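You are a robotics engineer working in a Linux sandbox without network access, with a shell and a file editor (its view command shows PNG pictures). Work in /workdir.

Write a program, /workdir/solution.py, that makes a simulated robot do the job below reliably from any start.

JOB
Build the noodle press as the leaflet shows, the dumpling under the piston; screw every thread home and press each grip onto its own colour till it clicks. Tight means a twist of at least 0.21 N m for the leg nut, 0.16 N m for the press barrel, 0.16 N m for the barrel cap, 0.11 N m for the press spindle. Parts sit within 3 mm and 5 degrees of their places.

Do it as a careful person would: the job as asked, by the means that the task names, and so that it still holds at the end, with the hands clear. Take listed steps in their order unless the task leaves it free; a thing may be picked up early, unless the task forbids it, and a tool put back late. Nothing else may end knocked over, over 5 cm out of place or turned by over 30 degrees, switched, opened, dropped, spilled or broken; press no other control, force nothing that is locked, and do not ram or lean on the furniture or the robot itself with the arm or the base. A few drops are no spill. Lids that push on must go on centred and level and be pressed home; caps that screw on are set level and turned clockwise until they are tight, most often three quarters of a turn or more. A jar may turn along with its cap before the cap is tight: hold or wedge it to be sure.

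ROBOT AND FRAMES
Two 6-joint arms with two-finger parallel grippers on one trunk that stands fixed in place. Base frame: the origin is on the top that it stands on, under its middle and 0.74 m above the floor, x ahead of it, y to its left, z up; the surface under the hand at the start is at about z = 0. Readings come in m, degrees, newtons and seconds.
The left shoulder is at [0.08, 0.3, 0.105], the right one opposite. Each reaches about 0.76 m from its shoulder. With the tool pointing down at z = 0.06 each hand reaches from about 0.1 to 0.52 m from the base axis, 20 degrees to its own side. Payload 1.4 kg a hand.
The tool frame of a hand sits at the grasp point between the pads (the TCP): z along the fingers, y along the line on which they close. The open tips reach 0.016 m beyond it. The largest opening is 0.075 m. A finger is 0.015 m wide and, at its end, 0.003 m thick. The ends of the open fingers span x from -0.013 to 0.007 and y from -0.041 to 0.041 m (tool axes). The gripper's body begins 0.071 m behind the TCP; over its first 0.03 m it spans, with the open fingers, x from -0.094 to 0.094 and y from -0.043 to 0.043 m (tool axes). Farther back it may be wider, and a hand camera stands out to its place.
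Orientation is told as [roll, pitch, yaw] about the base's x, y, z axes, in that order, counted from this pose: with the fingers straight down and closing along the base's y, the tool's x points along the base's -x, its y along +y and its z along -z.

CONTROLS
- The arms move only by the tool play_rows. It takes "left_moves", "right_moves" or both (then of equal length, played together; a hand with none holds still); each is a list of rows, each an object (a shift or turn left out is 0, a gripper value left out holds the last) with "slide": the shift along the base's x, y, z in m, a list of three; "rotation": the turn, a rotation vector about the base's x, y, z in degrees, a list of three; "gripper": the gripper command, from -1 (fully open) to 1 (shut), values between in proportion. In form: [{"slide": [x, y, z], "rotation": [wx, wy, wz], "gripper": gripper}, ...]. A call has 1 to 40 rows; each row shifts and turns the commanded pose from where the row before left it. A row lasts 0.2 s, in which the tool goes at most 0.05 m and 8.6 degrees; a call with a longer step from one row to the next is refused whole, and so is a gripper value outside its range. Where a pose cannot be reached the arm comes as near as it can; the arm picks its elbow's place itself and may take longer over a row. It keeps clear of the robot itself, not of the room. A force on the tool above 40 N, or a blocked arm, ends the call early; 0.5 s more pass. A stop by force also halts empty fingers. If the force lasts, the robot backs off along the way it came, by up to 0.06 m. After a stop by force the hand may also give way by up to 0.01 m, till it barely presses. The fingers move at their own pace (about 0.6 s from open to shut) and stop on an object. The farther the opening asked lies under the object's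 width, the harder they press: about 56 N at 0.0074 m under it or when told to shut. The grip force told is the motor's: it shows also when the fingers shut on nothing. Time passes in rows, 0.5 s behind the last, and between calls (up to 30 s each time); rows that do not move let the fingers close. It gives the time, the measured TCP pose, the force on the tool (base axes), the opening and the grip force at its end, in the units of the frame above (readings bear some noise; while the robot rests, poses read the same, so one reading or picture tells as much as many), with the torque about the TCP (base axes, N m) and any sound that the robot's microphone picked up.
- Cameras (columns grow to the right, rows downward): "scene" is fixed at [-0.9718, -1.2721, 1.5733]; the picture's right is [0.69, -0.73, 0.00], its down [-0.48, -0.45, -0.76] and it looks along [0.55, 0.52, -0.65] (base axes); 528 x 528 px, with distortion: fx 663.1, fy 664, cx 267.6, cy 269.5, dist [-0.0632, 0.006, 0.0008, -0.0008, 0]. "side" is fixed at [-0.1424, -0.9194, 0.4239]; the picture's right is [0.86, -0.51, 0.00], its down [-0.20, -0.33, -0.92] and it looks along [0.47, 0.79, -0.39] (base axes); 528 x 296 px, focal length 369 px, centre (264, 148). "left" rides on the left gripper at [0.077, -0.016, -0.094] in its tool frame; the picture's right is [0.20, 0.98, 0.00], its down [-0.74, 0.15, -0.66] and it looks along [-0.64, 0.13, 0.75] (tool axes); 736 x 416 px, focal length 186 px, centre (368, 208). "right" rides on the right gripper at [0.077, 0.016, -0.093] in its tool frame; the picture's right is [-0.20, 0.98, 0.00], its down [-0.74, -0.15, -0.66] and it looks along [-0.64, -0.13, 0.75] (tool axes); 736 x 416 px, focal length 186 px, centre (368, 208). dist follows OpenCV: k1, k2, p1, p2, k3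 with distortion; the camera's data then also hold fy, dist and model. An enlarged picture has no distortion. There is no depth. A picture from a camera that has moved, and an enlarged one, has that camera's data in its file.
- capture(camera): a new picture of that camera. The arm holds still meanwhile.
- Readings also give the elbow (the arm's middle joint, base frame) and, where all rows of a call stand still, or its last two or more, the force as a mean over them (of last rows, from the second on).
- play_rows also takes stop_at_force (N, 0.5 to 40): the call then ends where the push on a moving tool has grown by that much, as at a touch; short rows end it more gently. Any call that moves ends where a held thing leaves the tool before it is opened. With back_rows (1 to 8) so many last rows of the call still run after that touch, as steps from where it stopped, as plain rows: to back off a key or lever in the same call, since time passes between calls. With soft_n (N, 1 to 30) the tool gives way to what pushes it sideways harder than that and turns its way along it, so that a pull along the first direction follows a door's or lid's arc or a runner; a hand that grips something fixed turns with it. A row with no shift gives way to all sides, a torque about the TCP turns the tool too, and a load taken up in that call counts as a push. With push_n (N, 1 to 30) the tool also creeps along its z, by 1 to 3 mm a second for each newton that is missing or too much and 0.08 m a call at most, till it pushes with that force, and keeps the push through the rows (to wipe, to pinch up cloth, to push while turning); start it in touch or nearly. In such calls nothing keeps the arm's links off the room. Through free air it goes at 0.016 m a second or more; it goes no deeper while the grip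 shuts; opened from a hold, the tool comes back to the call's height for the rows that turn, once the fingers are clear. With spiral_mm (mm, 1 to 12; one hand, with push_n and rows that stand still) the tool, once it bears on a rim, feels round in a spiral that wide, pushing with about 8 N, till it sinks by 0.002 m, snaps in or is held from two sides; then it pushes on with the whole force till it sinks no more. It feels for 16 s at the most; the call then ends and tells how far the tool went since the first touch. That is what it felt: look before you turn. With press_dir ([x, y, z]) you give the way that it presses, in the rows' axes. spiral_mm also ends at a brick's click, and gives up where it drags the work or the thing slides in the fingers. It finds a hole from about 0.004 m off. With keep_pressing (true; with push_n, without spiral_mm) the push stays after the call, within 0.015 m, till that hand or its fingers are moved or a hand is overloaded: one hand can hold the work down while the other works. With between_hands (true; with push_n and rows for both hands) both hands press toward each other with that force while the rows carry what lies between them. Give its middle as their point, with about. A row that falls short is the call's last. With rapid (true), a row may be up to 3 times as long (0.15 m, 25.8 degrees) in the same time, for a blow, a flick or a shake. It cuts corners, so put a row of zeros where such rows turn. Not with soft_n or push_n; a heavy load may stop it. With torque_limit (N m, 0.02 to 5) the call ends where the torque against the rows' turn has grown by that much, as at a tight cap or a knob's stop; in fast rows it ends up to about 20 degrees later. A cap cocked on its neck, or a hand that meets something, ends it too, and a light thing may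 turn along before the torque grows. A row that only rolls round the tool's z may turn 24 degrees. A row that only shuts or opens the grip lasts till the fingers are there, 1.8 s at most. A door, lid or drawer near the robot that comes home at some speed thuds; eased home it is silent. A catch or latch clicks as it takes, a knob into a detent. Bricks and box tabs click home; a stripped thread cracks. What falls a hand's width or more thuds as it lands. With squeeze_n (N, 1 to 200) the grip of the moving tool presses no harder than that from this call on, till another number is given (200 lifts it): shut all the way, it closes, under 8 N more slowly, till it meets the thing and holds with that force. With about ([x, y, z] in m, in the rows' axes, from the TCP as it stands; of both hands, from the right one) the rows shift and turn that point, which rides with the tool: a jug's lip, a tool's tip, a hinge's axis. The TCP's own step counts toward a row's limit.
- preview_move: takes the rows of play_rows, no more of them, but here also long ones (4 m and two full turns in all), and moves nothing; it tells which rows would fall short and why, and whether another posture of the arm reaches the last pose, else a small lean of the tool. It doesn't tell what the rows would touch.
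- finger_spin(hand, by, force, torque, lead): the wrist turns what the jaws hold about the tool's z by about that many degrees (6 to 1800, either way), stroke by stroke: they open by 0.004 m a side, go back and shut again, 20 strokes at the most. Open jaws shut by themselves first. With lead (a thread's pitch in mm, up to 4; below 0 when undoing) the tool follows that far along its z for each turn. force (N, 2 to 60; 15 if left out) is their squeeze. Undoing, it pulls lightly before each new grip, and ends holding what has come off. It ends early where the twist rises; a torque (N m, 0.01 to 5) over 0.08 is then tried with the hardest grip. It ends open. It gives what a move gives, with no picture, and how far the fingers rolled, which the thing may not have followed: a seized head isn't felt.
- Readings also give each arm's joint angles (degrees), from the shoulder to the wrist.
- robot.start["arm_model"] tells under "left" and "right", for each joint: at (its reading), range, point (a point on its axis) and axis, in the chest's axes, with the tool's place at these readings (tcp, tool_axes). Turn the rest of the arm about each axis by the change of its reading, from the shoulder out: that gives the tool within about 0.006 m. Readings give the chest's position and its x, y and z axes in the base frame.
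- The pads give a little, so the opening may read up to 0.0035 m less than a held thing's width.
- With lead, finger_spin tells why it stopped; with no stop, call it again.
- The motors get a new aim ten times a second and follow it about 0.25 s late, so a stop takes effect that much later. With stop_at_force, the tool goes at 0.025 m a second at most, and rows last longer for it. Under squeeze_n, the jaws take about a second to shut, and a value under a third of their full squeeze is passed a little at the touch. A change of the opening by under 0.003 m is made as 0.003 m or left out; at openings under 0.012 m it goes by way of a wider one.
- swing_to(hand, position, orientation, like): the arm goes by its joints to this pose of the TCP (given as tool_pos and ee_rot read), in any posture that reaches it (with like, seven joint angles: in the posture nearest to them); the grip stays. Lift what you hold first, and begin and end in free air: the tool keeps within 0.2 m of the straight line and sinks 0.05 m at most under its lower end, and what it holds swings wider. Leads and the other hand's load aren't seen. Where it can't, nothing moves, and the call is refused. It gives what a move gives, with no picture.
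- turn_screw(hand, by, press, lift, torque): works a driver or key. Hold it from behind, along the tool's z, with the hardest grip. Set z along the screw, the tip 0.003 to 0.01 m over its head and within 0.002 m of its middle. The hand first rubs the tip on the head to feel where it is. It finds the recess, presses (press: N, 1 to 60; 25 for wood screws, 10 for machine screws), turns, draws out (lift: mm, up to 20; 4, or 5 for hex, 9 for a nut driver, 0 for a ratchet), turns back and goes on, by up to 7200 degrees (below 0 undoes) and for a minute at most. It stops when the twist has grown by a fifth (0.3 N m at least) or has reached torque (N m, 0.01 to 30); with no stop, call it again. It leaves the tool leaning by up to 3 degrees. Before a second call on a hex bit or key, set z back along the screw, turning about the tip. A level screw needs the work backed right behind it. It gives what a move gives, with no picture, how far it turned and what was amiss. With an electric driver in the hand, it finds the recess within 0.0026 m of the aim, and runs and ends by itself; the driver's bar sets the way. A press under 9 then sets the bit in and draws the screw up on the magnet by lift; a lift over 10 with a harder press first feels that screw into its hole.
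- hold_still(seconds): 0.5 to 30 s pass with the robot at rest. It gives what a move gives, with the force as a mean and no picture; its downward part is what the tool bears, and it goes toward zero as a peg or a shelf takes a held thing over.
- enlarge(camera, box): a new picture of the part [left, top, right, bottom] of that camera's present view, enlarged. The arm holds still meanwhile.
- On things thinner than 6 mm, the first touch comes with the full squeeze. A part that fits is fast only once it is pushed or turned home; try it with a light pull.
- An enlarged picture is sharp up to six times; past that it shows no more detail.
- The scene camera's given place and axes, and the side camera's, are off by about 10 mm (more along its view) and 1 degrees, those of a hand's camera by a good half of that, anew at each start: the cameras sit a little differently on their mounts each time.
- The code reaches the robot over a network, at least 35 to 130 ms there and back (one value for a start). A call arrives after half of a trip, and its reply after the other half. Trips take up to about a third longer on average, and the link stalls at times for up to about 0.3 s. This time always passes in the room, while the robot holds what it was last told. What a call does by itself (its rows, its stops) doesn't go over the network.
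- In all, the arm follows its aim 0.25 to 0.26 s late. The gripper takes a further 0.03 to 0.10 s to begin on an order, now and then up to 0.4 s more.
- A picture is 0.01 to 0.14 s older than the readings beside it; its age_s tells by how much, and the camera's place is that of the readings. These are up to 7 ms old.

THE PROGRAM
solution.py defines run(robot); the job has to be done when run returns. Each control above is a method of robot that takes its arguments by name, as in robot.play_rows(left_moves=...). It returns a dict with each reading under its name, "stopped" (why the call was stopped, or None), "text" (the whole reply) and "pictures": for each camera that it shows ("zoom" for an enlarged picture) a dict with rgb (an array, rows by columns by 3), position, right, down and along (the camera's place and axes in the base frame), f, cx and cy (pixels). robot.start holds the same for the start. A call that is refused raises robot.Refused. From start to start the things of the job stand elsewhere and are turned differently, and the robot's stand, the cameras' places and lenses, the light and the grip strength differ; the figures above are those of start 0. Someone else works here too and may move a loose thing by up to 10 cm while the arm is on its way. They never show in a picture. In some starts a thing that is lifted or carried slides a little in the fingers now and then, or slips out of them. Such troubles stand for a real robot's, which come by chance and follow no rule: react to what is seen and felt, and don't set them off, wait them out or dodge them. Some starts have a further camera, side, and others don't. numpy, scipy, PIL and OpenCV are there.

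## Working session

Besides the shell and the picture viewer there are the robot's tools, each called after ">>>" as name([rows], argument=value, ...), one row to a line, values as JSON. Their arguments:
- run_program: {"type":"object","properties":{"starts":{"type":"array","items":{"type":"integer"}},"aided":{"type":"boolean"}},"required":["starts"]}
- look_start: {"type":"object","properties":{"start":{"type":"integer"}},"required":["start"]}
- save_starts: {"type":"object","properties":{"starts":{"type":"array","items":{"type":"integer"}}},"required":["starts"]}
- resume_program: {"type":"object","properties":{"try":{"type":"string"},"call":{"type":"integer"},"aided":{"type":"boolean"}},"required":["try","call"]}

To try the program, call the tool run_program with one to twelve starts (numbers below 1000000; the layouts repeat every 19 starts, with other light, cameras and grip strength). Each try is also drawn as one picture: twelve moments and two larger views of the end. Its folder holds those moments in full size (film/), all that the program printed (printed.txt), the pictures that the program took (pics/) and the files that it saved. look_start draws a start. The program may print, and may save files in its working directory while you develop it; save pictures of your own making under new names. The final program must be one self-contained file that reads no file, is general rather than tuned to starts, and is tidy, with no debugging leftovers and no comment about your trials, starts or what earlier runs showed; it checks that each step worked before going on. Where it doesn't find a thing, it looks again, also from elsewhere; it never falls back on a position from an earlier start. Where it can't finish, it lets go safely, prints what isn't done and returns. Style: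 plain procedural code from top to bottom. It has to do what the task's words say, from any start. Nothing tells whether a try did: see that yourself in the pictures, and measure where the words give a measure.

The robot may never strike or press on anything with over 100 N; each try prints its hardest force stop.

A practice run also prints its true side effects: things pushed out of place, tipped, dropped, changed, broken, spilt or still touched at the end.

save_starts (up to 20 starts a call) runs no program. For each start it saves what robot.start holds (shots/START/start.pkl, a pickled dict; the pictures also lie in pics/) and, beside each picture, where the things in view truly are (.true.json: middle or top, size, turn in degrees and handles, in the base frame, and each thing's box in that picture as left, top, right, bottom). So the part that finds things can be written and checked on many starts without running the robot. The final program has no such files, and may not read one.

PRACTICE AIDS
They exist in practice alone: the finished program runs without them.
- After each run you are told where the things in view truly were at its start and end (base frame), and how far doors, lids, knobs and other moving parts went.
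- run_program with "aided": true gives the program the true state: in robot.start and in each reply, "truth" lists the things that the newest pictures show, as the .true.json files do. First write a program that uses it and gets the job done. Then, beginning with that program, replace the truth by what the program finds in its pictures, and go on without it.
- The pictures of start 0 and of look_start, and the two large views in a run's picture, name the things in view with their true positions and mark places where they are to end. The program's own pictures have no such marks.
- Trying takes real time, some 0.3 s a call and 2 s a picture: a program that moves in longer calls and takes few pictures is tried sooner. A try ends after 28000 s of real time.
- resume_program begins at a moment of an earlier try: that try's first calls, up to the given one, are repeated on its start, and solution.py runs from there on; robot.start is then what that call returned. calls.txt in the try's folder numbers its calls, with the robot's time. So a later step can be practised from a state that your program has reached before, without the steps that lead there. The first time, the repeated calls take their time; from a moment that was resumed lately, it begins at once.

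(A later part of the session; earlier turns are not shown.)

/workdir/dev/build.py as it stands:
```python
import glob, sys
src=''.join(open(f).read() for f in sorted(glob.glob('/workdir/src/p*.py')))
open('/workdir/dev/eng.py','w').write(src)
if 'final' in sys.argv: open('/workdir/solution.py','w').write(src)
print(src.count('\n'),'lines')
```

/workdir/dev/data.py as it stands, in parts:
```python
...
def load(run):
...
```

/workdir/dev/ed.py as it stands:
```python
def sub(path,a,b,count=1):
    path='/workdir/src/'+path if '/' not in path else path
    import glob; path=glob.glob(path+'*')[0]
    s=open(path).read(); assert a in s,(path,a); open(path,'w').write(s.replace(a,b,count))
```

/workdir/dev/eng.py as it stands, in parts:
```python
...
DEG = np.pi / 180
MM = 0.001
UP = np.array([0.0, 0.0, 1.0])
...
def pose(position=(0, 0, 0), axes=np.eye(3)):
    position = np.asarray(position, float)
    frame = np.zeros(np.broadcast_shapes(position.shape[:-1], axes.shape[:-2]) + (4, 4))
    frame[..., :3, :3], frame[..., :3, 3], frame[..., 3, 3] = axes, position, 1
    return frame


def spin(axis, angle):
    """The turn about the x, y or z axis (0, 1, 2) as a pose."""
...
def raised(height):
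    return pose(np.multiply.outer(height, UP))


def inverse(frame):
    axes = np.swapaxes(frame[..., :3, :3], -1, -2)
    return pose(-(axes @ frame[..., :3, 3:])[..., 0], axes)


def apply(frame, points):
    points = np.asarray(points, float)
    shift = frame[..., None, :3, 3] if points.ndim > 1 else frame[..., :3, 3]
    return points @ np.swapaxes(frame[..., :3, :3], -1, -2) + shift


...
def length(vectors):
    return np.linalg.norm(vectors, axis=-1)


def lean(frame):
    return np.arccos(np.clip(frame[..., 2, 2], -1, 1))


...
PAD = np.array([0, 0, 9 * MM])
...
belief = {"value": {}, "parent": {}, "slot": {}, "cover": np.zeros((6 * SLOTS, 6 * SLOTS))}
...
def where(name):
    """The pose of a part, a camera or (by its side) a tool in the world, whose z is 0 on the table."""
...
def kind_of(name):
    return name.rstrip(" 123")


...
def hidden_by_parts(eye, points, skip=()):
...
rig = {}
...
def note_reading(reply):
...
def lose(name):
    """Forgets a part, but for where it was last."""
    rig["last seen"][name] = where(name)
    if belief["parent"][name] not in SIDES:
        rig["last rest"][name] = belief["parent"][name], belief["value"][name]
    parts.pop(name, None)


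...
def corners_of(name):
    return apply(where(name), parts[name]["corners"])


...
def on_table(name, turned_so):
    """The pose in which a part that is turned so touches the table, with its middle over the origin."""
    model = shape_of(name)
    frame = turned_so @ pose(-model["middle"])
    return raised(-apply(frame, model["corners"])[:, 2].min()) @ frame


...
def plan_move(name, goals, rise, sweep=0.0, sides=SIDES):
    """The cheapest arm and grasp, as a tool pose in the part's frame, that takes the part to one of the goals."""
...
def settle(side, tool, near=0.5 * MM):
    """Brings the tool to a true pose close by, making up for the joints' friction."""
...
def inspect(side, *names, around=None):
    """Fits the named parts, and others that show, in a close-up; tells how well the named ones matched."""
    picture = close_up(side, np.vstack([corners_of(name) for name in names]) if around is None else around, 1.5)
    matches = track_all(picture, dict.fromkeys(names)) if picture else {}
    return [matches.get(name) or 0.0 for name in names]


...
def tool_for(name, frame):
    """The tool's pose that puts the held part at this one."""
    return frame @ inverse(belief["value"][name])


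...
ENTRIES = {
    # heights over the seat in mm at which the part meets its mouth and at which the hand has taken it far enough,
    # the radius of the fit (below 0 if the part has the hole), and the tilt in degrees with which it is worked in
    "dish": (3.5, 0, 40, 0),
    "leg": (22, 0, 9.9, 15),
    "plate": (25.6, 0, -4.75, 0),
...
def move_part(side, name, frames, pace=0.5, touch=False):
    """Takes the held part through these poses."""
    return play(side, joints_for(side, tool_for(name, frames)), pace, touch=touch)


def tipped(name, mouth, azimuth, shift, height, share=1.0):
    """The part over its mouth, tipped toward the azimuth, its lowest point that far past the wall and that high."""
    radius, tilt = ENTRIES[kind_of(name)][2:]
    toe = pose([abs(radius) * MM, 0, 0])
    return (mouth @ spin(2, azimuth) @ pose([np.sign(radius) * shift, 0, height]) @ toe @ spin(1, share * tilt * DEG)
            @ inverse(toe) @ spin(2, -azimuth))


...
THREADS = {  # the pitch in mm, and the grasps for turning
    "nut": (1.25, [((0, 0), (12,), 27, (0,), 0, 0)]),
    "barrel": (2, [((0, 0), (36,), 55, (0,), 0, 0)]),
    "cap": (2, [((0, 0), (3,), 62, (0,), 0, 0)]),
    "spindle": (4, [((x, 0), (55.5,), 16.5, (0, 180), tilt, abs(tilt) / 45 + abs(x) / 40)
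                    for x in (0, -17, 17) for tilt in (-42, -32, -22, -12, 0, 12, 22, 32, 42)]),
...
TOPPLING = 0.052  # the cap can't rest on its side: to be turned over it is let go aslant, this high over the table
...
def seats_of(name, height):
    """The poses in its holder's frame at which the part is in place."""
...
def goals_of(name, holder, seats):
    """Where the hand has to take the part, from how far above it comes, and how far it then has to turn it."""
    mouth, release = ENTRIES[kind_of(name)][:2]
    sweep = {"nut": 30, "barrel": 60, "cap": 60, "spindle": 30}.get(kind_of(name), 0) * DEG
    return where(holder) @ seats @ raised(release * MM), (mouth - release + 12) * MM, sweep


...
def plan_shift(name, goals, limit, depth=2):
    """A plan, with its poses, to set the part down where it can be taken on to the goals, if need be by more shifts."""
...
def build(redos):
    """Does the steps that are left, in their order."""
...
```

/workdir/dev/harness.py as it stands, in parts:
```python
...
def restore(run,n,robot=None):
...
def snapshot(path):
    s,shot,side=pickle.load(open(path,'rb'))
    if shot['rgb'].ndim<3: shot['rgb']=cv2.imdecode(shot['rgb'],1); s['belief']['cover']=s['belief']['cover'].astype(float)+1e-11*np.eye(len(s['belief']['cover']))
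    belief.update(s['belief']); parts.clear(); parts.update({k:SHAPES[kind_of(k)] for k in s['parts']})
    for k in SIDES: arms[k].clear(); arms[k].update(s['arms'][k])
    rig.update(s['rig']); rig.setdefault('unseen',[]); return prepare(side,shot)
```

```bash
cd /workdir && cat > dev/dudrop4.py <<'E'
from harness import *
import glob
rows=[]
for f in sorted(glob.glob('/workdir/runs/*/log.pkl')):
    if int(f.split('/')[-2][:3])<60: continue
    try: L=pickle.load(open(f,'rb'))
    except Exception: continue
    def get(d,w): 
        r=[t for t in d.get('truth') or [] if t['name']==w]; return r[0] if r else None
    prev=None
    for i,(n,c,kw,d) in enumerate(L):
        du,ba=get(d,'rice dumpling'),get(d,'press barrel')
        if not du or not ba or 'left_tool_pos' not in d: continue
        rel=(np.array(du['centre'])-ba['centre'])*1000
        if prev is not None and np.hypot(*prev[0][:2])<6 and 48>prev[0][2]>25 and rel[2]<0 and np.hypot(*rel[:2])<6:
            side='left' if 'left_moves' in kw else 'right'
            fin=[(get(x[3],'rice dumpling'),get(x[3],'press barrel')) for x in L[i:i+4]]; fin=[x for x in fin if x[0] and x[1]][-1]
            fr=(np.array(fin[0]['centre'])-fin[1]['centre'])*1000
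            try:
                sn=[s for s in sorted(glob.glob(os.path.dirname(f)+'/s*.pkl')) if int(s[-8:-4])<n][-1]
                snapshot(sn); note_reading(prev[2]); bz=(inverse(where('barrel'))@where('dumpling'))[2,3]/MM-3; pad=apply(inverse(where('dumpling'))@where(side),PAD)[2]/MM
            except Exception: bz=pad=0
            dy=(fin[0]['yaw']-prev[3]+180)%360-180; mv=np.hypot(*(fr-prev[0])[:2])
            rows.append((round(prev[4]*1000-115.4,1),round(bz,1),'%s p%.0f t%d F%.0f %s %.1f'%(f.split('/')[-2][:3],pad,prev[1]%180,prev[2][side+'_finger_force'],'clean' if mv<1.5 and abs(dy)<2 else 'BOUNCE',np.hypot(*fr[:2]))))
        prev=(rel,du['tilt'],d,du['yaw'],du['centre'][2])
last=None
for z,bz,r in sorted(rows):
    if z!=last: print('\nfall',z,end=': ')
    last=z; print('[%.1f %s]'%(bz,r),end=' ')
E
PYTHONPATH=dev:$PYTHONPATH python dev/dudrop4.py
```

```text
fall 51.6: [53.7 102 p29 t0 F5 clean 1.4] 
fall 52.6: [0.0 060 p0 t1 F3 BOUNCE 1.4] [0.0 095 p0 t0 F4 clean 1.4] [0.0 097 p0 t1 F3 BOUNCE 3.6] [53.0 102 p30 t0 F4 BOUNCE 3.0] [53.6 102 p28 t0 F3 clean 0.0] [53.6 102 p30 t0 F4 clean 1.0] [54.0 100 p30 t1 F5 clean 0.0] [54.0 102 p30 t0 F5 clean 1.4] [54.1 101 p33 t1 F5 BOUNCE 2.0] 
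fall 53.6: [0.0 065 p0 t0 F4 clean 1.4] [0.0 066 p0 t0 F3 clean 1.0] [0.0 091 p0 t0 F5 clean 0.0] [0.0 095 p0 t1 F4 clean 0.0] [53.7 102 p31 t0 F6 BOUNCE 3.2] [53.9 102 p28 t0 F5 clean 0.0] [54.1 101 p32 t0 F6 BOUNCE 3.6] [54.5 102 p30 t0 F4 clean 0.0] [55.2 104 p27 t0 F5 BOUNCE 2.2] 
fall 54.6: [0.0 069 p0 t0 F3 BOUNCE 2.8] [0.0 096 p0 t0 F6 clean 1.0] [54.3 101 p30 t1 F4 BOUNCE 2.0] [54.9 104 p29 t0 F5 BOUNCE 2.8] [55.2 104 p27 t0 F5 BOUNCE 2.8] [55.4 104 p27 t0 F4 BOUNCE 1.4] [55.8 106 p30 t0 F5 BOUNCE 4.5] [56.0 104 p28 t0 F4 clean 1.0] [56.0 104 p29 t0 F4 BOUNCE 3.2] [56.0 104 p30 t0 F3 clean 2.0] 
fall 55.6: [56.0 104 p27 t0 F5 BOUNCE 4.1] [56.0 104 p28 t0 F3 BOUNCE 3.6] [56.0 104 p28 t0 F6 clean 1.4] [56.1 104 p28 t0 F5 BOUNCE 2.2] [56.1 105 p29 t0 F6 clean 1.0] [56.4 104 p28 t0 F5 BOUNCE 2.8] [56.5 104 p27 t0 F4 clean 0.0] [56.6 105 p29 t0 F5 BOUNCE 3.6] [56.7 106 p28 t0 F5 BOUNCE 3.6] [57.4 106 p29 t2 F3 BOUNCE 2.8] [57.5 105 p28 t3 F3 BOUNCE 2.8] 
fall 56.6: [56.4 105 p29 t1 F3 BOUNCE 2.8] [56.8 106 p28 t0 F5 BOUNCE 3.6] [56.9 105 p29 t0 F4 BOUNCE 3.6] [57.1 105 p28 t0 F4 BOUNCE 4.2] [57.2 105 p28 t0 F4 BOUNCE 2.2] [57.2 106 p28 t0 F4 clean 1.0] [57.2 106 p29 t0 F4 BOUNCE 2.2] [57.4 105 p27 t0 F3 clean 1.0] [57.4 105 p28 t0 F4 BOUNCE 3.6] [57.4 105 p28 t0 F4 clean 1.4] [57.4 105 p29 t0 F6 clean 1.0] [57.4 106 p28 t0 F4 BOUNCE 1.4] [57.5 105 p27 t0 F6 clean 2.0] [57.5 106 p28 t0 F4 clean 1.0] [57.7 106 p29 t0 F5 clean 1.0] [58.0 106 p28 t0 F4 clean 1.4] 
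fall 57.6: [57.9 105 p27 t0 F5 clean 1.0] [58.1 105 p28 t0 F5 clean 1.0] [58.4 106 p27 t0 F4 BOUNCE 3.2] [59.0 105 p26 t0 F5 BOUNCE 4.1] 
fall 58.6: [58.6 106 p27 t0 F6 BOUNCE 2.2] [59.0 105 p26 t0 F4 BOUNCE 3.6] [59.2 106 p27 t0 F4 clean 0.0] 
```

```bash
cd /workdir && PYTHONPATH=dev:$PYTHONPATH python - <<'E'
from ed import sub
sub('pa','''TOPPLING = 0.052  # the cap can't rest on its side: to be turned over it is let go aslant, this high over the table
''','''TOPPLING = {"cap": (57, 52), "nut": (25, 1)}  # to be stood up these are let go aslant: by so many degrees, so many mm high
''')
sub('pa','''            if name == "cap" and lean(where(name)) > 120 * DEG > lean(rest):
                frames = pose(place + TOPPLING * UP) @ spin(2, np.arange(0, 360, 30) * DEG) @ on_table(name, spin(0, 57 * DEG))
''','''            if kind_of(name) in TOPPLING and lean(where(name)) > 60 * DEG > lean(rest):
                slant, height = TOPPLING[kind_of(name)]
                ways = pose(place + height * MM * UP) @ spin(2, np.arange(0, 360, 30) * DEG)
                frames = ways @ on_table(name, spin(0, slant * DEG))
''')
sub('pa','''    guesses = [(holder, seat @ raised(ENTRIES[kind_of(name)][1] * MM * (kind_of(name) in THREADS)))]
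''','''    guesses = [(holder, seat @ raised(ENTRIES[kind_of(name)][1] * MM * (kind_of(name) in THREADS)))]
    reach, views = 0.1 + 0.12 * rig["unrest"], round(2 + 5 * rig["unrest"])
''')
sub('pa','''[:3, 3] - last)[:2]) < 0.04:''','''[:3, 3] - last)[:2]) < reach:''')
sub('pa','''        return
    reach, views = 0.1 + 0.12 * rig["unrest"], round(2 + 5 * rig["unrest"])
''','''        return
''')
sub('pa','build(redos=5)','build(redos=8)')
sub('p8','''min(2.2, abs(radius) * tilt * DEG) * MM * np.sqrt(firmness)
    for height in (7 * MM, 2.5 * MM, -dip):
        move_part(side, name, tipped(name, mouth, azimuth, -aside, height))
''','''(min(2.2, abs(radius) * tilt * DEG) + firmness - 1) * MM
    for height in (7 * MM, 2.5 * MM):
        move_part(side, name, tipped(name, mouth, azimuth, -aside, height))
    settle(side, tool_for(name, tipped(name, mouth, azimuth, -aside, 2.5 * MM)), 1 * MM)
    move_part(side, name, tipped(name, mouth, azimuth, -aside, -dip))
''')
sub('p8','''(kind_of(name) == "leg")
''','''(kind_of(name) in ("leg", "nut"))
''')
sub('p8','''length(miss[:2]) < 8 * MM:''','''length(miss[:2]) < (4.5 if kind_of(name) == "nut" else 8) * MM:''')
sub('p7','''    if name in parts and inspect(side, name)[0] < 0.4:
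        lose(name)
''','''    eye = where(side + " camera")[:3, 3]
    if name in parts and inspect(side, name)[0] < 0.4 and hidden_by_parts(eye, corners_of(name), [name]).mean() < 0.6:
        lose(name)
''')
sub('p7','''(4.5 if name in ("dumpling", "piston") else 11) * MM''','''{"dumpling": 2, "piston": 4.5}.get(name, 11) * MM''')
E
python dev/build.py; grep -n "release_gap" src/*.py; grep -h "entered" runs/10[256]*/trace.txt | awk '$NF ~ /g2[5-7]/' | sed 's/.*entered//' | head -70 | awk '{gsub(/[\[\]]/," "); printf "%.1f ", sqrt($1*$1+$2*$2)}'
```

```text
2895 lines
src/p7_handling.py:98:def release_gap(name, width):
src/p7_handling.py:155:            cramped = crowding(side, places[:, number, ways], release_gap(name, widths[number]), [name])
src/p7_handling.py:417:    set_gap(side, release_gap(name, arms[side]["held width"]))
src/pa_job.py:167:    free = clearance(side, joints_for(side, tools), release_gap(name, arms[side]["held width"])) > 1.5 * MM
1.3 0.6 0.9 0.6 3.1 0.7 0.5 0.5 1.8 1.0 0.5 3.6 0.6 1.0 1.0 1.3 1.8 2.1 0.7 1.8 1.9 1.2 1.9 0.6 0.8 1.1 1.4 1.2 1.5 2.3 1.1 0.8 2.6 0.7 3.6 1.1 0.1 2.3 1.1 0.5 2.5 0.8 1.8 0.6 2.4 0.3 1.9 2.0 1.3 0.7 0.8 0.4 2.1 0.6 2.1 1.3 1.7 1.6 1.3 0.5 0.8 0.8 1.6 0.4 1.0 0.2 0.7 0.8 0.4 2.4 
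```

```bash
cd /workdir && cat /tmp/flip.py 2>/dev/null | head -60 && diff -r src dev/src_bak_107 | head -150
```

```text
from harness import *
restore('106_start146',864); eng.permitted=lambda *a: True
rig['unrest']=.4
for name in ('nut 3','die','piston','barrel','cap','red grip','leg 1','dumpling'):
  tips=TIPS[kind_of(name)]
  for a in tips:
    for b in tips:
      if a==b: continue
      out=[]
      for h in (0,3,6):
        ok=[]
        for yaw in range(0,360,45):
            rest=pose([.25,.42,0])@spin(2,yaw*DEG)@on_table(name,spin(0,a*DEG))
            frames=np.concatenate([raised(h*MM)@pose([.25,.42,0])@f@likenesses(name) for t,f in resting_poses(name,True) if t==b][::4])
            p=plan_from(name,rest,(frames,.02)); ok.append(p['cost'] if p else np.inf)
        out.append('%d/8 %.1f'%(np.isfinite(ok).sum(),min(ok)))
      print(name,a,b,out,flush=True)
diff -r src/p7_handling.py dev/src_bak_107/p7_handling.py
100c100
<     return min(width + {"dumpling": 2, "piston": 4.5}.get(name, 11) * MM, WIDEST)
---
>     return min(width + (4.5 if name in ("dumpling", "piston") else 11) * MM, WIDEST)
323,324c323
<     eye = where(side + " camera")[:3, 3]
<     if name in parts and inspect(side, name)[0] < 0.4 and hidden_by_parts(eye, corners_of(name), [name]).mean() < 0.6:
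---
>     if name in parts and inspect(side, name)[0] < 0.4:
diff -r src/p8_fitting.py dev/src_bak_107/p8_fitting.py
39,40c39,40
<     aside, dip = min(3.5, 0.5 * abs(radius)) * MM, (min(2.2, abs(radius) * tilt * DEG) + firmness - 1) * MM
<     for height in (7 * MM, 2.5 * MM):
---
>     aside, dip = min(3.5, 0.5 * abs(radius)) * MM, min(2.2, abs(radius) * tilt * DEG) * MM * np.sqrt(firmness)
>     for height in (7 * MM, 2.5 * MM, -dip):
42,43d41
<     settle(side, tool_for(name, tipped(name, mouth, azimuth, -aside, 2.5 * MM)), 1 * MM)
<     move_part(side, name, tipped(name, mouth, azimuth, -aside, -dip))
112c110
<             firmness = 1 + 0.25 * (attempt % 3 + (attempt > 2)) * (kind_of(name) in ("leg", "nut"))
---
>             firmness = 1 + 0.25 * (attempt % 3 + (attempt > 2)) * (kind_of(name) == "leg")
121c119
<                 if miss[2] < -6.5 * MM and length(miss[:2]) < (4.5 if kind_of(name) == "nut" else 8) * MM:
---
>                 if miss[2] < -6.5 * MM and length(miss[:2]) < 8 * MM:
diff -r src/pa_job.py dev/src_bak_107/pa_job.py
12c12
< TOPPLING = {"cap": (57, 52), "nut": (25, 1)}  # to be stood up these are let go aslant: by so many degrees, so many mm high
---
> TOPPLING = 0.052  # the cap can't rest on its side: to be turned over it is let go aslant, this high over the table
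71,74c71,72
<             if kind_of(name) in TOPPLING and lean(where(name)) > 60 * DEG > lean(rest):
<                 slant, height = TOPPLING[kind_of(name)]
<                 ways = pose(place + height * MM * UP) @ spin(2, np.arange(0, 360, 30) * DEG)
<                 frames = ways @ on_table(name, spin(0, slant * DEG))
---
>             if name == "cap" and lean(where(name)) > 120 * DEG > lean(rest):
>                 frames = pose(place + TOPPLING * UP) @ spin(2, np.arange(0, 360, 30) * DEG) @ on_table(name, spin(0, 57 * DEG))
226d223
<     reach, views = 0.1 + 0.12 * rig["unrest"], round(2 + 5 * rig["unrest"])
228c225
<         if name not in parts and length(((where(parent) @ frame)[:3, 3] - last)[:2]) < reach:
---
>         if name not in parts and length(((where(parent) @ frame)[:3, 3] - last)[:2]) < 0.04:
233a231
>     reach, views = 0.1 + 0.12 * rig["unrest"], round(2 + 5 * rig["unrest"])
368c366
<         build(redos=8)
---
>         build(redos=5)
```

```bash
cd /workdir && cat src/pa_job.py
```

```text
# ---------------------------------------------------------------- the job

STEPS = (  # the leaflet's order: each part, what it goes on, and its seat's height there in mm
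    ("dish", "base", 14), ("leg 1", "base", 14), ("leg 2", "base", 14), ("leg 3", "base", 14), ("plate", "base", 84.4),
    ("nut 1", "leg 1", 80.4), ("nut 2", "leg 2", 80.4), ("nut 3", "leg 3", 80.4), ("die", "plate", 10),
    ("barrel", "plate", 10), ("dumpling", "barrel", 3), ("piston", "barrel", 39), ("cap", "barrel", 68),
    ("spindle", "cap", 6), ("red grip", "spindle", 61.3), ("green grip", "spindle", 61.3))
PINCH_GAP = 0.06
PINCHED = 0.0364
TOPPLING = {"cap": (57, 52), "nut": (25, 1)}  # to be stood up these are let go aslant: by so many degrees, so many mm high
HANDY = 1.7
ATTEMPTS = 12


def seats_of(name, height):
    """The poses in its holder's frame at which the part is in place."""
    if "grip" in name:
        return pose([PIN_X[name.split()[0]] * MM, 0, height * MM]) @ likenesses(name)
    if "leg" not in name:
        return raised(height * MM) @ likenesses("nut" if name in ("spindle", "dumpling") else name)
    sockets = spin(2, LEG_ANGLES) @ pose([0.08, 0, height * MM])
    taken = [belief["value"][other][:2, 3] for other in rig["done"] if "leg" in other]
    return np.concatenate([socket @ likenesses(name) for socket in sockets
                           if all(length(socket[:2, 3] - place) > 0.03 for place in taken)])


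def seat_under(name, holder, seats):
    """The seat on which the part sits, or in whose thread; None if it is elsewhere."""
    offsets = inverse(where(holder) @ seats) @ where(name)
    best = np.argmin(length(offsets[:, :3, 3]) + 0.01 * np.abs(heading(offsets)))
    centred = length(offsets[best, :2, 3]) < (4 if name in ("dish", "dumpling") else 2.5) * MM
    if kind_of(name) in THREADS:
        highest = ENTRIES[kind_of(name)][0] + (2.5 if name == "spindle" else 0.5)
    else:
        highest = 10 if "grip" in name else 2.5
    entered = offsets[best, 2, 3] < highest * MM
    return seats[best] if centred and entered and lean(offsets[best]) < 5 * DEG else None


def goals_of(name, holder, seats):
    """Where the hand has to take the part, from how far above it comes, and how far it then has to turn it."""
    mouth, release = ENTRIES[kind_of(name)][:2]
    sweep = {"nut": 30, "barrel": 60, "cap": 60, "spindle": 30}.get(kind_of(name), 0) * DEG
    return where(holder) @ seats @ raised(release * MM), (mouth - release + 12) * MM, sweep


def plan_from(name, frame, goals):
    """The plan to take the part to the goals, if it lay at this pose."""
    value, parent = belief["value"][name], belief["parent"][name]
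    belief["value"][name], belief["parent"][name] = frame, None
    plan = plan_move(name, *goals)
    belief["value"][name], belief["parent"][name] = value, parent
    return plan


def handy_rests(name, goals, limit):
    """Poses on the table, each with those that look the same, from which the part can be taken handily to the goals."""
    places = free_places(name, [nearest_arm(middle_of(name)), nearest_arm(where("base")[:3, 3])])
    fallen = lean(where(name) @ likenesses(name)).min() > 25 * DEG
    tips = [tip for tip in TIPS[kind_of(name)] if tip == 0 or fallen and tip * DEG < max(100 * DEG, lean(where(name)) + 0.3)]
    tips = tips or TIPS[kind_of(name)]
    for number, place in enumerate(places[:80:2]):
        rests = [frame for tip, frame in resting_poses(name, True) if tip == tips[number % len(tips)]]
        rest = rests[chance.integers(len(rests))]
        onward = plan_from(name, pose(place) @ rest, goals)
        if onward and onward["placing"] < min(limit, HANDY + 0.1 * number) and onward["cost"] < 2 * HANDY + 0.1 * number:
            leans = (0, -9, 9) if lean(rest) > 45 * DEG and name != "spindle" else (0,)
            frames = [pose(place) @ on_table(name, pose(axes=rest[:3, :3]) @ spin(0, one * DEG)) for one in leans]
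            if kind_of(name) in TOPPLING and lean(where(name)) > 60 * DEG > lean(rest):
                slant, height = TOPPLING[kind_of(name)]
                ways = pose(place + height * MM * UP) @ spin(2, np.arange(0, 360, 30) * DEG)
                frames = ways @ on_table(name, spin(0, slant * DEG))
            yield np.concatenate([frame @ likenesses(name) for frame in frames])


def plan_shift(name, goals, limit, depth=2):
    """A plan, with its poses, to set the part down where it can be taken on to the goals, if need be by more shifts."""
    plans, beyond_reach = [], []
    for _, frames in zip(range(10), handy_rests(name, goals, limit)):
        plan = plan_move(name, frames, 0.02)
        if plan and plan["cost"] < 2 * HANDY:
            return plan, frames
        plans += [(plan, frames)] if plan else []
        beyond_reach.append(frames)
    if depth and beyond_reach and not plans:
        return plan_shift(name, (np.concatenate(beyond_reach[:3]), 0.02), np.inf, depth - 1)
    return min(plans, key=lambda one: one[0]["cost"], default=(None, None))


def bring(name, holder, seats):
    """Gets the part into a hand and over one of its seats; tells the arm and that seat."""
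    plan = plan_move(name, *goals_of(name, holder, seats))
    for shifts in range(4):
        if plan and plan["cost"] + plan["placing"] < (3 + shifts) * HANDY and plan["placing"] < (1 + shifts / 2) * HANDY:
            break
        shift, frames = plan_shift(name, goals_of(name, holder, seats), plan["placing"] - 0.7 if plan else np.inf)
        if shift:
            take(name, shift)
            set_down(shift["side"], name, frames)
        elif plan:
            break
        elif look_from_elsewhere(nearest_arm(middle_of(name)), name) < SEEN:
            lose(name)
            raise Trouble("it is no longer where it was")
        else:
            rescue = plan_rescue(name)
            take(name, rescue)
            put_aside(rescue["side"], name)
        plan = plan_move(name, *goals_of(name, holder, seats))
    if plan is None:
        raise Trouble("no grasp was found")
    take(name, plan)
    if name == "dumpling" and lean(belief["value"][name]) < np.pi / 2:
        turn_round(name)
    for _ in range(3):
        in_hand = belief["value"][name]
        seat = seats[hover(plan["side"], name, *goals_of(name, holder, seats))]
        look_at_fit(plan["side"], name, holder, seat)
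        if length(twist_of(inverse(in_hand) @ belief["value"][name])[3:]) < 8 * DEG:
            break
    return plan["side"], seat


def come_to_pinch(name):
    """Brings a level hand before a grip, to have one finger over it and the other under the bar; tells the arm and grasp."""
    ways = spin(2, np.arange(0, 360, 7.5) * DEG)[:, None] @ spin(0, np.array([90, -90]) * DEG)
    grasps = (raised(10 * MM) @ ways @ pose(-PAD / 2)).reshape(-1, 4, 4)
    paths = pick_poses(name, where(name) @ grasps)[:3]
    costs = np.array([path_cost(side, paths) + crowding(side, paths, PINCH_GAP) for side in SIDES])
    costs += rig["unrest"] * chance.random(costs.shape)
    for arm, way in zip(*np.unravel_index(np.argsort(costs, axis=None)[:20], costs.shape)):
        side = SIDES[arm]
        if costs[arm, way] < np.inf and permitted(side, paths[::-1, way], PINCH_GAP):
            park(OTHER[side])
            set_gap(side, PINCH_GAP, squeeze_n=200)
            if travel(side, joints_for(side, paths[2, way])):
                return side, grasps[way]
    raise Trouble("the hand can't get at it")


def press_home(name):
    """Squeezes a grip down its pin till it clicks, and with that hold makes sure that the spindle is still tight."""
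    side, grasp = come_to_pinch(name)
    grips = [other for other in parts if belief["parent"][other] == "spindle"]
    for back in (0.03, 0.0):
        if max(inspect(side, "spindle", *grips)) < SEEN:
            confirm(side, name)
            raise Trouble("it does not show well")
        slide_to(side, drawn_back(where(name) @ grasp, back), 0.3)
        settle(side, drawn_back(where(name) @ grasp, back), 1 * MM + back / 30)
    set_gap(side, 0)
    if abs(arms[side]["gap"] - PINCHED) < 3 * MM:
        tighten(side, "spindle", 8 * NIP, 0.33)
    set_gap(side, PINCH_GAP)
    doubt(name, spread(0.1, 3, 0.5, 0))
    draw_back(side)
    confirm(side, name)
    if not rig["clicked"]:
        raise Trouble("it did not click")


def lowest_release(side, name, frame):
    """The lowest tool pose over the dumpling's place at which the opening fingers stay clear of the barrel."""
    tools = tool_for(name, frame @ raised(np.arange(52, 64, 0.5) * MM))
    free = clearance(side, joints_for(side, tools), release_gap(name, arms[side]["held width"])) > 1.5 * MM
    return tools[np.argmax(np.r_[free[:-1], True])]


def put_in(name, holder, seats):
    """Takes the part as far into its place as the hand can, and lets go; tells the arm."""
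    rig["clicked"] = False
    side, seat = bring(name, holder, seats)
    if "grip" in name and wrong_way_round(side, holder):
        raise Trouble("the pins stand the other way round")
    if not enter(side, name, holder, seat):
        raise Trouble("it did not go in")
    if name == "dumpling":
        settle(side, lowest_release(side, name, where(holder) @ seat))
    let_go(side, name, holder)
    doubt("base", spread(0.4, 0, 0, 0.2))
    fall = miss_of(name, where(holder) @ seat)[2] / MM - ENTRIES[kind_of(name)][1]
    doubt(name, spread(3, max(1.5, 0.7 * fall), 2, 2))
    note_coaxial(name, holder, seat)
    if name == "dumpling":
        believe(name, seat, spread(2, 0.5, 0.5, 1), holder)
    if kind_of(name) not in THREADS:
        draw_back(side)
    if name != "dumpling":
        confirm(side, name)
    return side


def lies_askew(side, name, holder):
    """Looks down the barrel whether the dumpling has tumbled or has landed off the middle."""
    matches = inspect(side, holder, name, around=corners_of(name))[1], look_from_elsewhere(side, name)
    return max(matches) < 0.75 or length(belief["value"][name][:2, 3]) > 2.6 * MM


def keep_off(name, holder, seats):
    """While a part is missing, keeps the hands high over the table and away from where it may stand on the press."""
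    model, missing = shape_of(name), name not in parts
    middles = apply(where(holder) @ seats @ raised(ENTRIES[kind_of(name)][1] * MM), model["middle"])
    rig["unseen"] = [np.r_[middle, model["radius"]] for middle in np.unique(middles.round(2), axis=0) if missing]
    rig["floor"] = 0.1 * missing


def find_press():
    """Looks where the press stands, which a hand may have dragged; what is built is still where it was put."""
    for name, seated in rig["done"].items():
        turned_on = spin(2, heading(inverse(seated) @ belief["value"][name]))
        add_part(name, seated @ turned_on, spread(0.4, 0.4, 0.4, 2), belief["parent"][name])
    for slack in (1.5, 4, 8):
        doubt("base", spread(slack, 0, 0, 0.7 * slack))
        side = fresh_view(nearest_arm(middle_of("base")), "base")
        if side and spot_press(side) > 0.65:
            return


def find(name, holder, seats):
    """Looks for a part that is not where it was: where it may have dropped back or in, then all over the table."""
    last = rig["last seen"].get(name, where("base"))[:3, 3]
    seat = seats[np.argmin(length((where(holder) @ seats)[:, :3, 3] - last))]
    guesses = [(holder, seat @ raised(ENTRIES[kind_of(name)][1] * MM * (kind_of(name) in THREADS)))]
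    reach, views = 0.1 + 0.12 * rig["unrest"], round(2 + 5 * rig["unrest"])
    for parent, frame in guesses + [rig["last rest"][name]] if name in rig["last rest"] else ():
        if name not in parts and length(((where(parent) @ frame)[:3, 3] - last)[:2]) < reach:
            add_part(name, frame, np.clip(4 * rig["unrest"] - 1, 1, 6) * spread(2, 1, 1.5, 3), parent)
            if look_from_elsewhere(nearest_arm(last), name) < SEEN + 0.15:
                del parts[name]
    if name in parts:
        return
    if not explore([name], last * [1, 1, 0], reach, views, fallen=True) and not comb(name, last * [1, 1, 0], 3):
        if name != "dumpling" or length((last - middle_of(holder))[:2]) > 0.03:
            raise Trouble("it was not found")
        add_part(name, seat, spread(2, 0.5, 0.5, 1), holder)
        return
    side = fresh_view(nearest_arm(middle_of(name)), name)
    match = inspect(side, name)[0] if side else 1.0
    if (inspect(side, name)[0] if side and wrong_way_round(side, name) else match) < SEEN + 0.1:
        del parts[name]
        raise Trouble("what was taken for it is something else")


def recover():
    """Frees both hands after a step that went wrong; a part that is stuck is left where it is."""
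    for side in SIDES:
        if arms[side].get("calibrated"):
            spot_press(side)
        for name in held_by(side):
            shows_in_hand(side, name, inspect(side, name)[0])
            if arms[side]["knocks"] > 1:
                lose(name)
        withdraw(side)
        for name in held_by(side):
            put_aside(side, name)


def install(name, holder, seats):
    """Does one step of the leaflet."""
    side = nearest_arm(middle_of("base"))
    if seat_under(name, holder, seats) is None:
        side = put_in(name, holder, seats)
    seat = seat_under(name, holder, seats)
    if seat is None:
        raise Trouble("it does not sit in its place")
    attach(name, holder)
    if kind_of(name) in THREADS:
        screw_home(side, name, holder, seat)
    if "grip" in name:
        press_home(name)
    if name == "dumpling":
        rig["askew"] = lies_askew(side, name, holder)
    rig["done"][name] = belief["value"][name]


def remove(name, holder, seats):
    """Takes the barrel or the dumpling off the press, if it is still there, and sets it down on the table."""
    seat = seat_under(name, holder, seats)
    if name == "barrel" and seat is not None:
        put_aside(screw_off(name, holder, seat), name)
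    elif length((middle_of(name) - where("base")[:3, 3])[:2]) < 0.03:
        attach(name, holder)
        shift, frames = plan_shift(name, goals_of(name, holder, seats), np.inf)
        plan = shift or plan_rescue(name)
        take(name, plan)
        if shift:
            set_down(plan["side"], name, frames)
        else:
            put_aside(plan["side"], name)


def persist(work, name, holder, height):
    """Does some work on a part and its seat, trying again after any trouble; tells whether it is done."""
    for attempt in range(ATTEMPTS):
        rig["unrest"] = 0.4 * attempt
        try:
            if attempt:
                recover()
            seats = seats_of(name, height)
            keep_off(name, holder, seats)
            if attempt:
                find_press()
            if name not in parts:
                find(name, holder, seats)
            elif attempt and belief["parent"][name] == holder:
                doubt(name, spread(1, 1, 1, 2))
                look_from_elsewhere(nearest_arm(middle_of("base")), name)
            keep_off(name, holder, seats)
            work(name, holder, seats)
            return True
        except Exception as trouble:
            print(f"{name}: {trouble}")
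    return False


def empty_barrel():
    """No finger reaches the dumpling down in the barrel: the barrel has to come off first."""
    print("dumpling: it has landed askew")
    del rig["done"]["barrel"], rig["done"]["dumpling"]
    rig["unscrewed"] = 0.0
    add_part("dumpling", raised(3 * MM), spread(2, 0.5, 0.5, 1), "die")
    if persist(remove, "barrel", "plate", 10):
        persist(remove, "dumpling", "die", 3)


def build(redos):
    """Does the steps that are left, in their order."""
    for name, holder, height in STEPS:
        if name not in rig["done"] and not persist(install, name, holder, height) and "grip" not in name:
            return
        if name == "dumpling" and rig["askew"] and redos:
            empty_barrel()
            build(redos - 1)
            return


def leave():
    """Sets down what is still held and takes both hands away from the press."""
    for _ in range(3):
        try:
            recover()
            if all([park(side) for side in SIDES]):
                return
        except Exception as trouble:
            print(f"leaving: {trouble}")


def get_ready():
    """Takes stock, anew after any trouble; tells whether that worked."""
    for attempt in range(6):
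        try:
            if attempt:
                recover()
            else:
                lift_hands()
            take_stock()
            return True
        except Exception as trouble:
            print(f"looking round: {trouble}")
    return False


def run(robot):
    wake(robot)
    if get_ready():
        build(redos=8)
    leave()
    missing = [name for name, _, _ in STEPS if name not in rig["done"]]
    print("Not done: " + ", ".join(missing) if missing else "The press is built.")
```

```bash
cd /workdir && cat > /tmp/flip2.py <<'E'
from harness import *
import time
restore('106_start146',864); eng.permitted=lambda *a: True
print(list(rig['done']), list(parts))
rig['unrest']=.4
name='nut 3'
print(where('base')[:3,3], where('leg 3')[:3,3], belief['parent']['leg 3'])
for start_tip in (180,90):
  for place in ([.25,.42,0],[.45,-.1,0]):
    frame=pose(place)@spin(2,40*DEG)@on_table(name,spin(0,start_tip*DEG))
    belief['value'][name],belief['parent'][name]=frame,None
    for k in range(4):
        t=time.time()
        goals=goals_of(name,'leg 3',seats_of(name,80.4))
        plan=plan_move(name,*goals)
        if plan:
            print('  direct',plan['side'],round(plan['cost'],2),round(plan['placing'],2)); break
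        shift,frames=plan_shift(name,goals,np.inf)
        if not shift: print('  no shift', time.time()-t); break
        print(start_tip,place,'shift',shift['side'],round(shift['cost'],2),'keys',[k for k in shift], 'leans',np.unique((lean(frames)/DEG).round()), round(time.time()-t,1))
        l=np.median(lean(frames)/DEG)
        p=frames[0][:3,3]*[1,1,0]
        tip=0 if l<45 else 90 if l<135 else 180
        belief['value'][name]= pose(p)@on_table(name,spin(0,0)) if tip==0 else frames[0]
E
PYTHONPATH=dev:$PYTHONPATH timeout 550 python /tmp/flip2.py
```

```text
['dish', 'leg 1', 'leg 2', 'leg 3', 'plate', 'nut 1', 'nut 2'] ['pole', 'mount 1', 'mount 2', 'leaflet', 'rack', 'plate', 'red grip', 'nut 2', 'nut 3', 'piston', 'die', 'spindle', 'leg 1', 'leg 2', 'leg 3', 'barrel', 'dish', 'dumpling', 'cap', 'green grip', 'base', 'nut 1']
[0.404 0.204 0.   ] [0.475 0.166 0.014] base
180 [0.25, 0.42, 0] shift left 4.01 keys ['side', 'grasp', 'width', 'gap', 'cost', 'placing'] leans [81. 90. 99.] 71.7
180 [0.25, 0.42, 0] shift left 1.54 keys ['side', 'grasp', 'width', 'gap', 'cost', 'placing'] leans [25.] 1.6
  direct left 1.8 1.19
  no shift 99.31826400756836
90 [0.25, 0.42, 0] shift left 1.66 keys ['side', 'grasp', 'width', 'gap', 'cost', 'placing'] leans [25.] 1.8
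  direct left 1.62 1.18
  no shift 111.90720653533936
```

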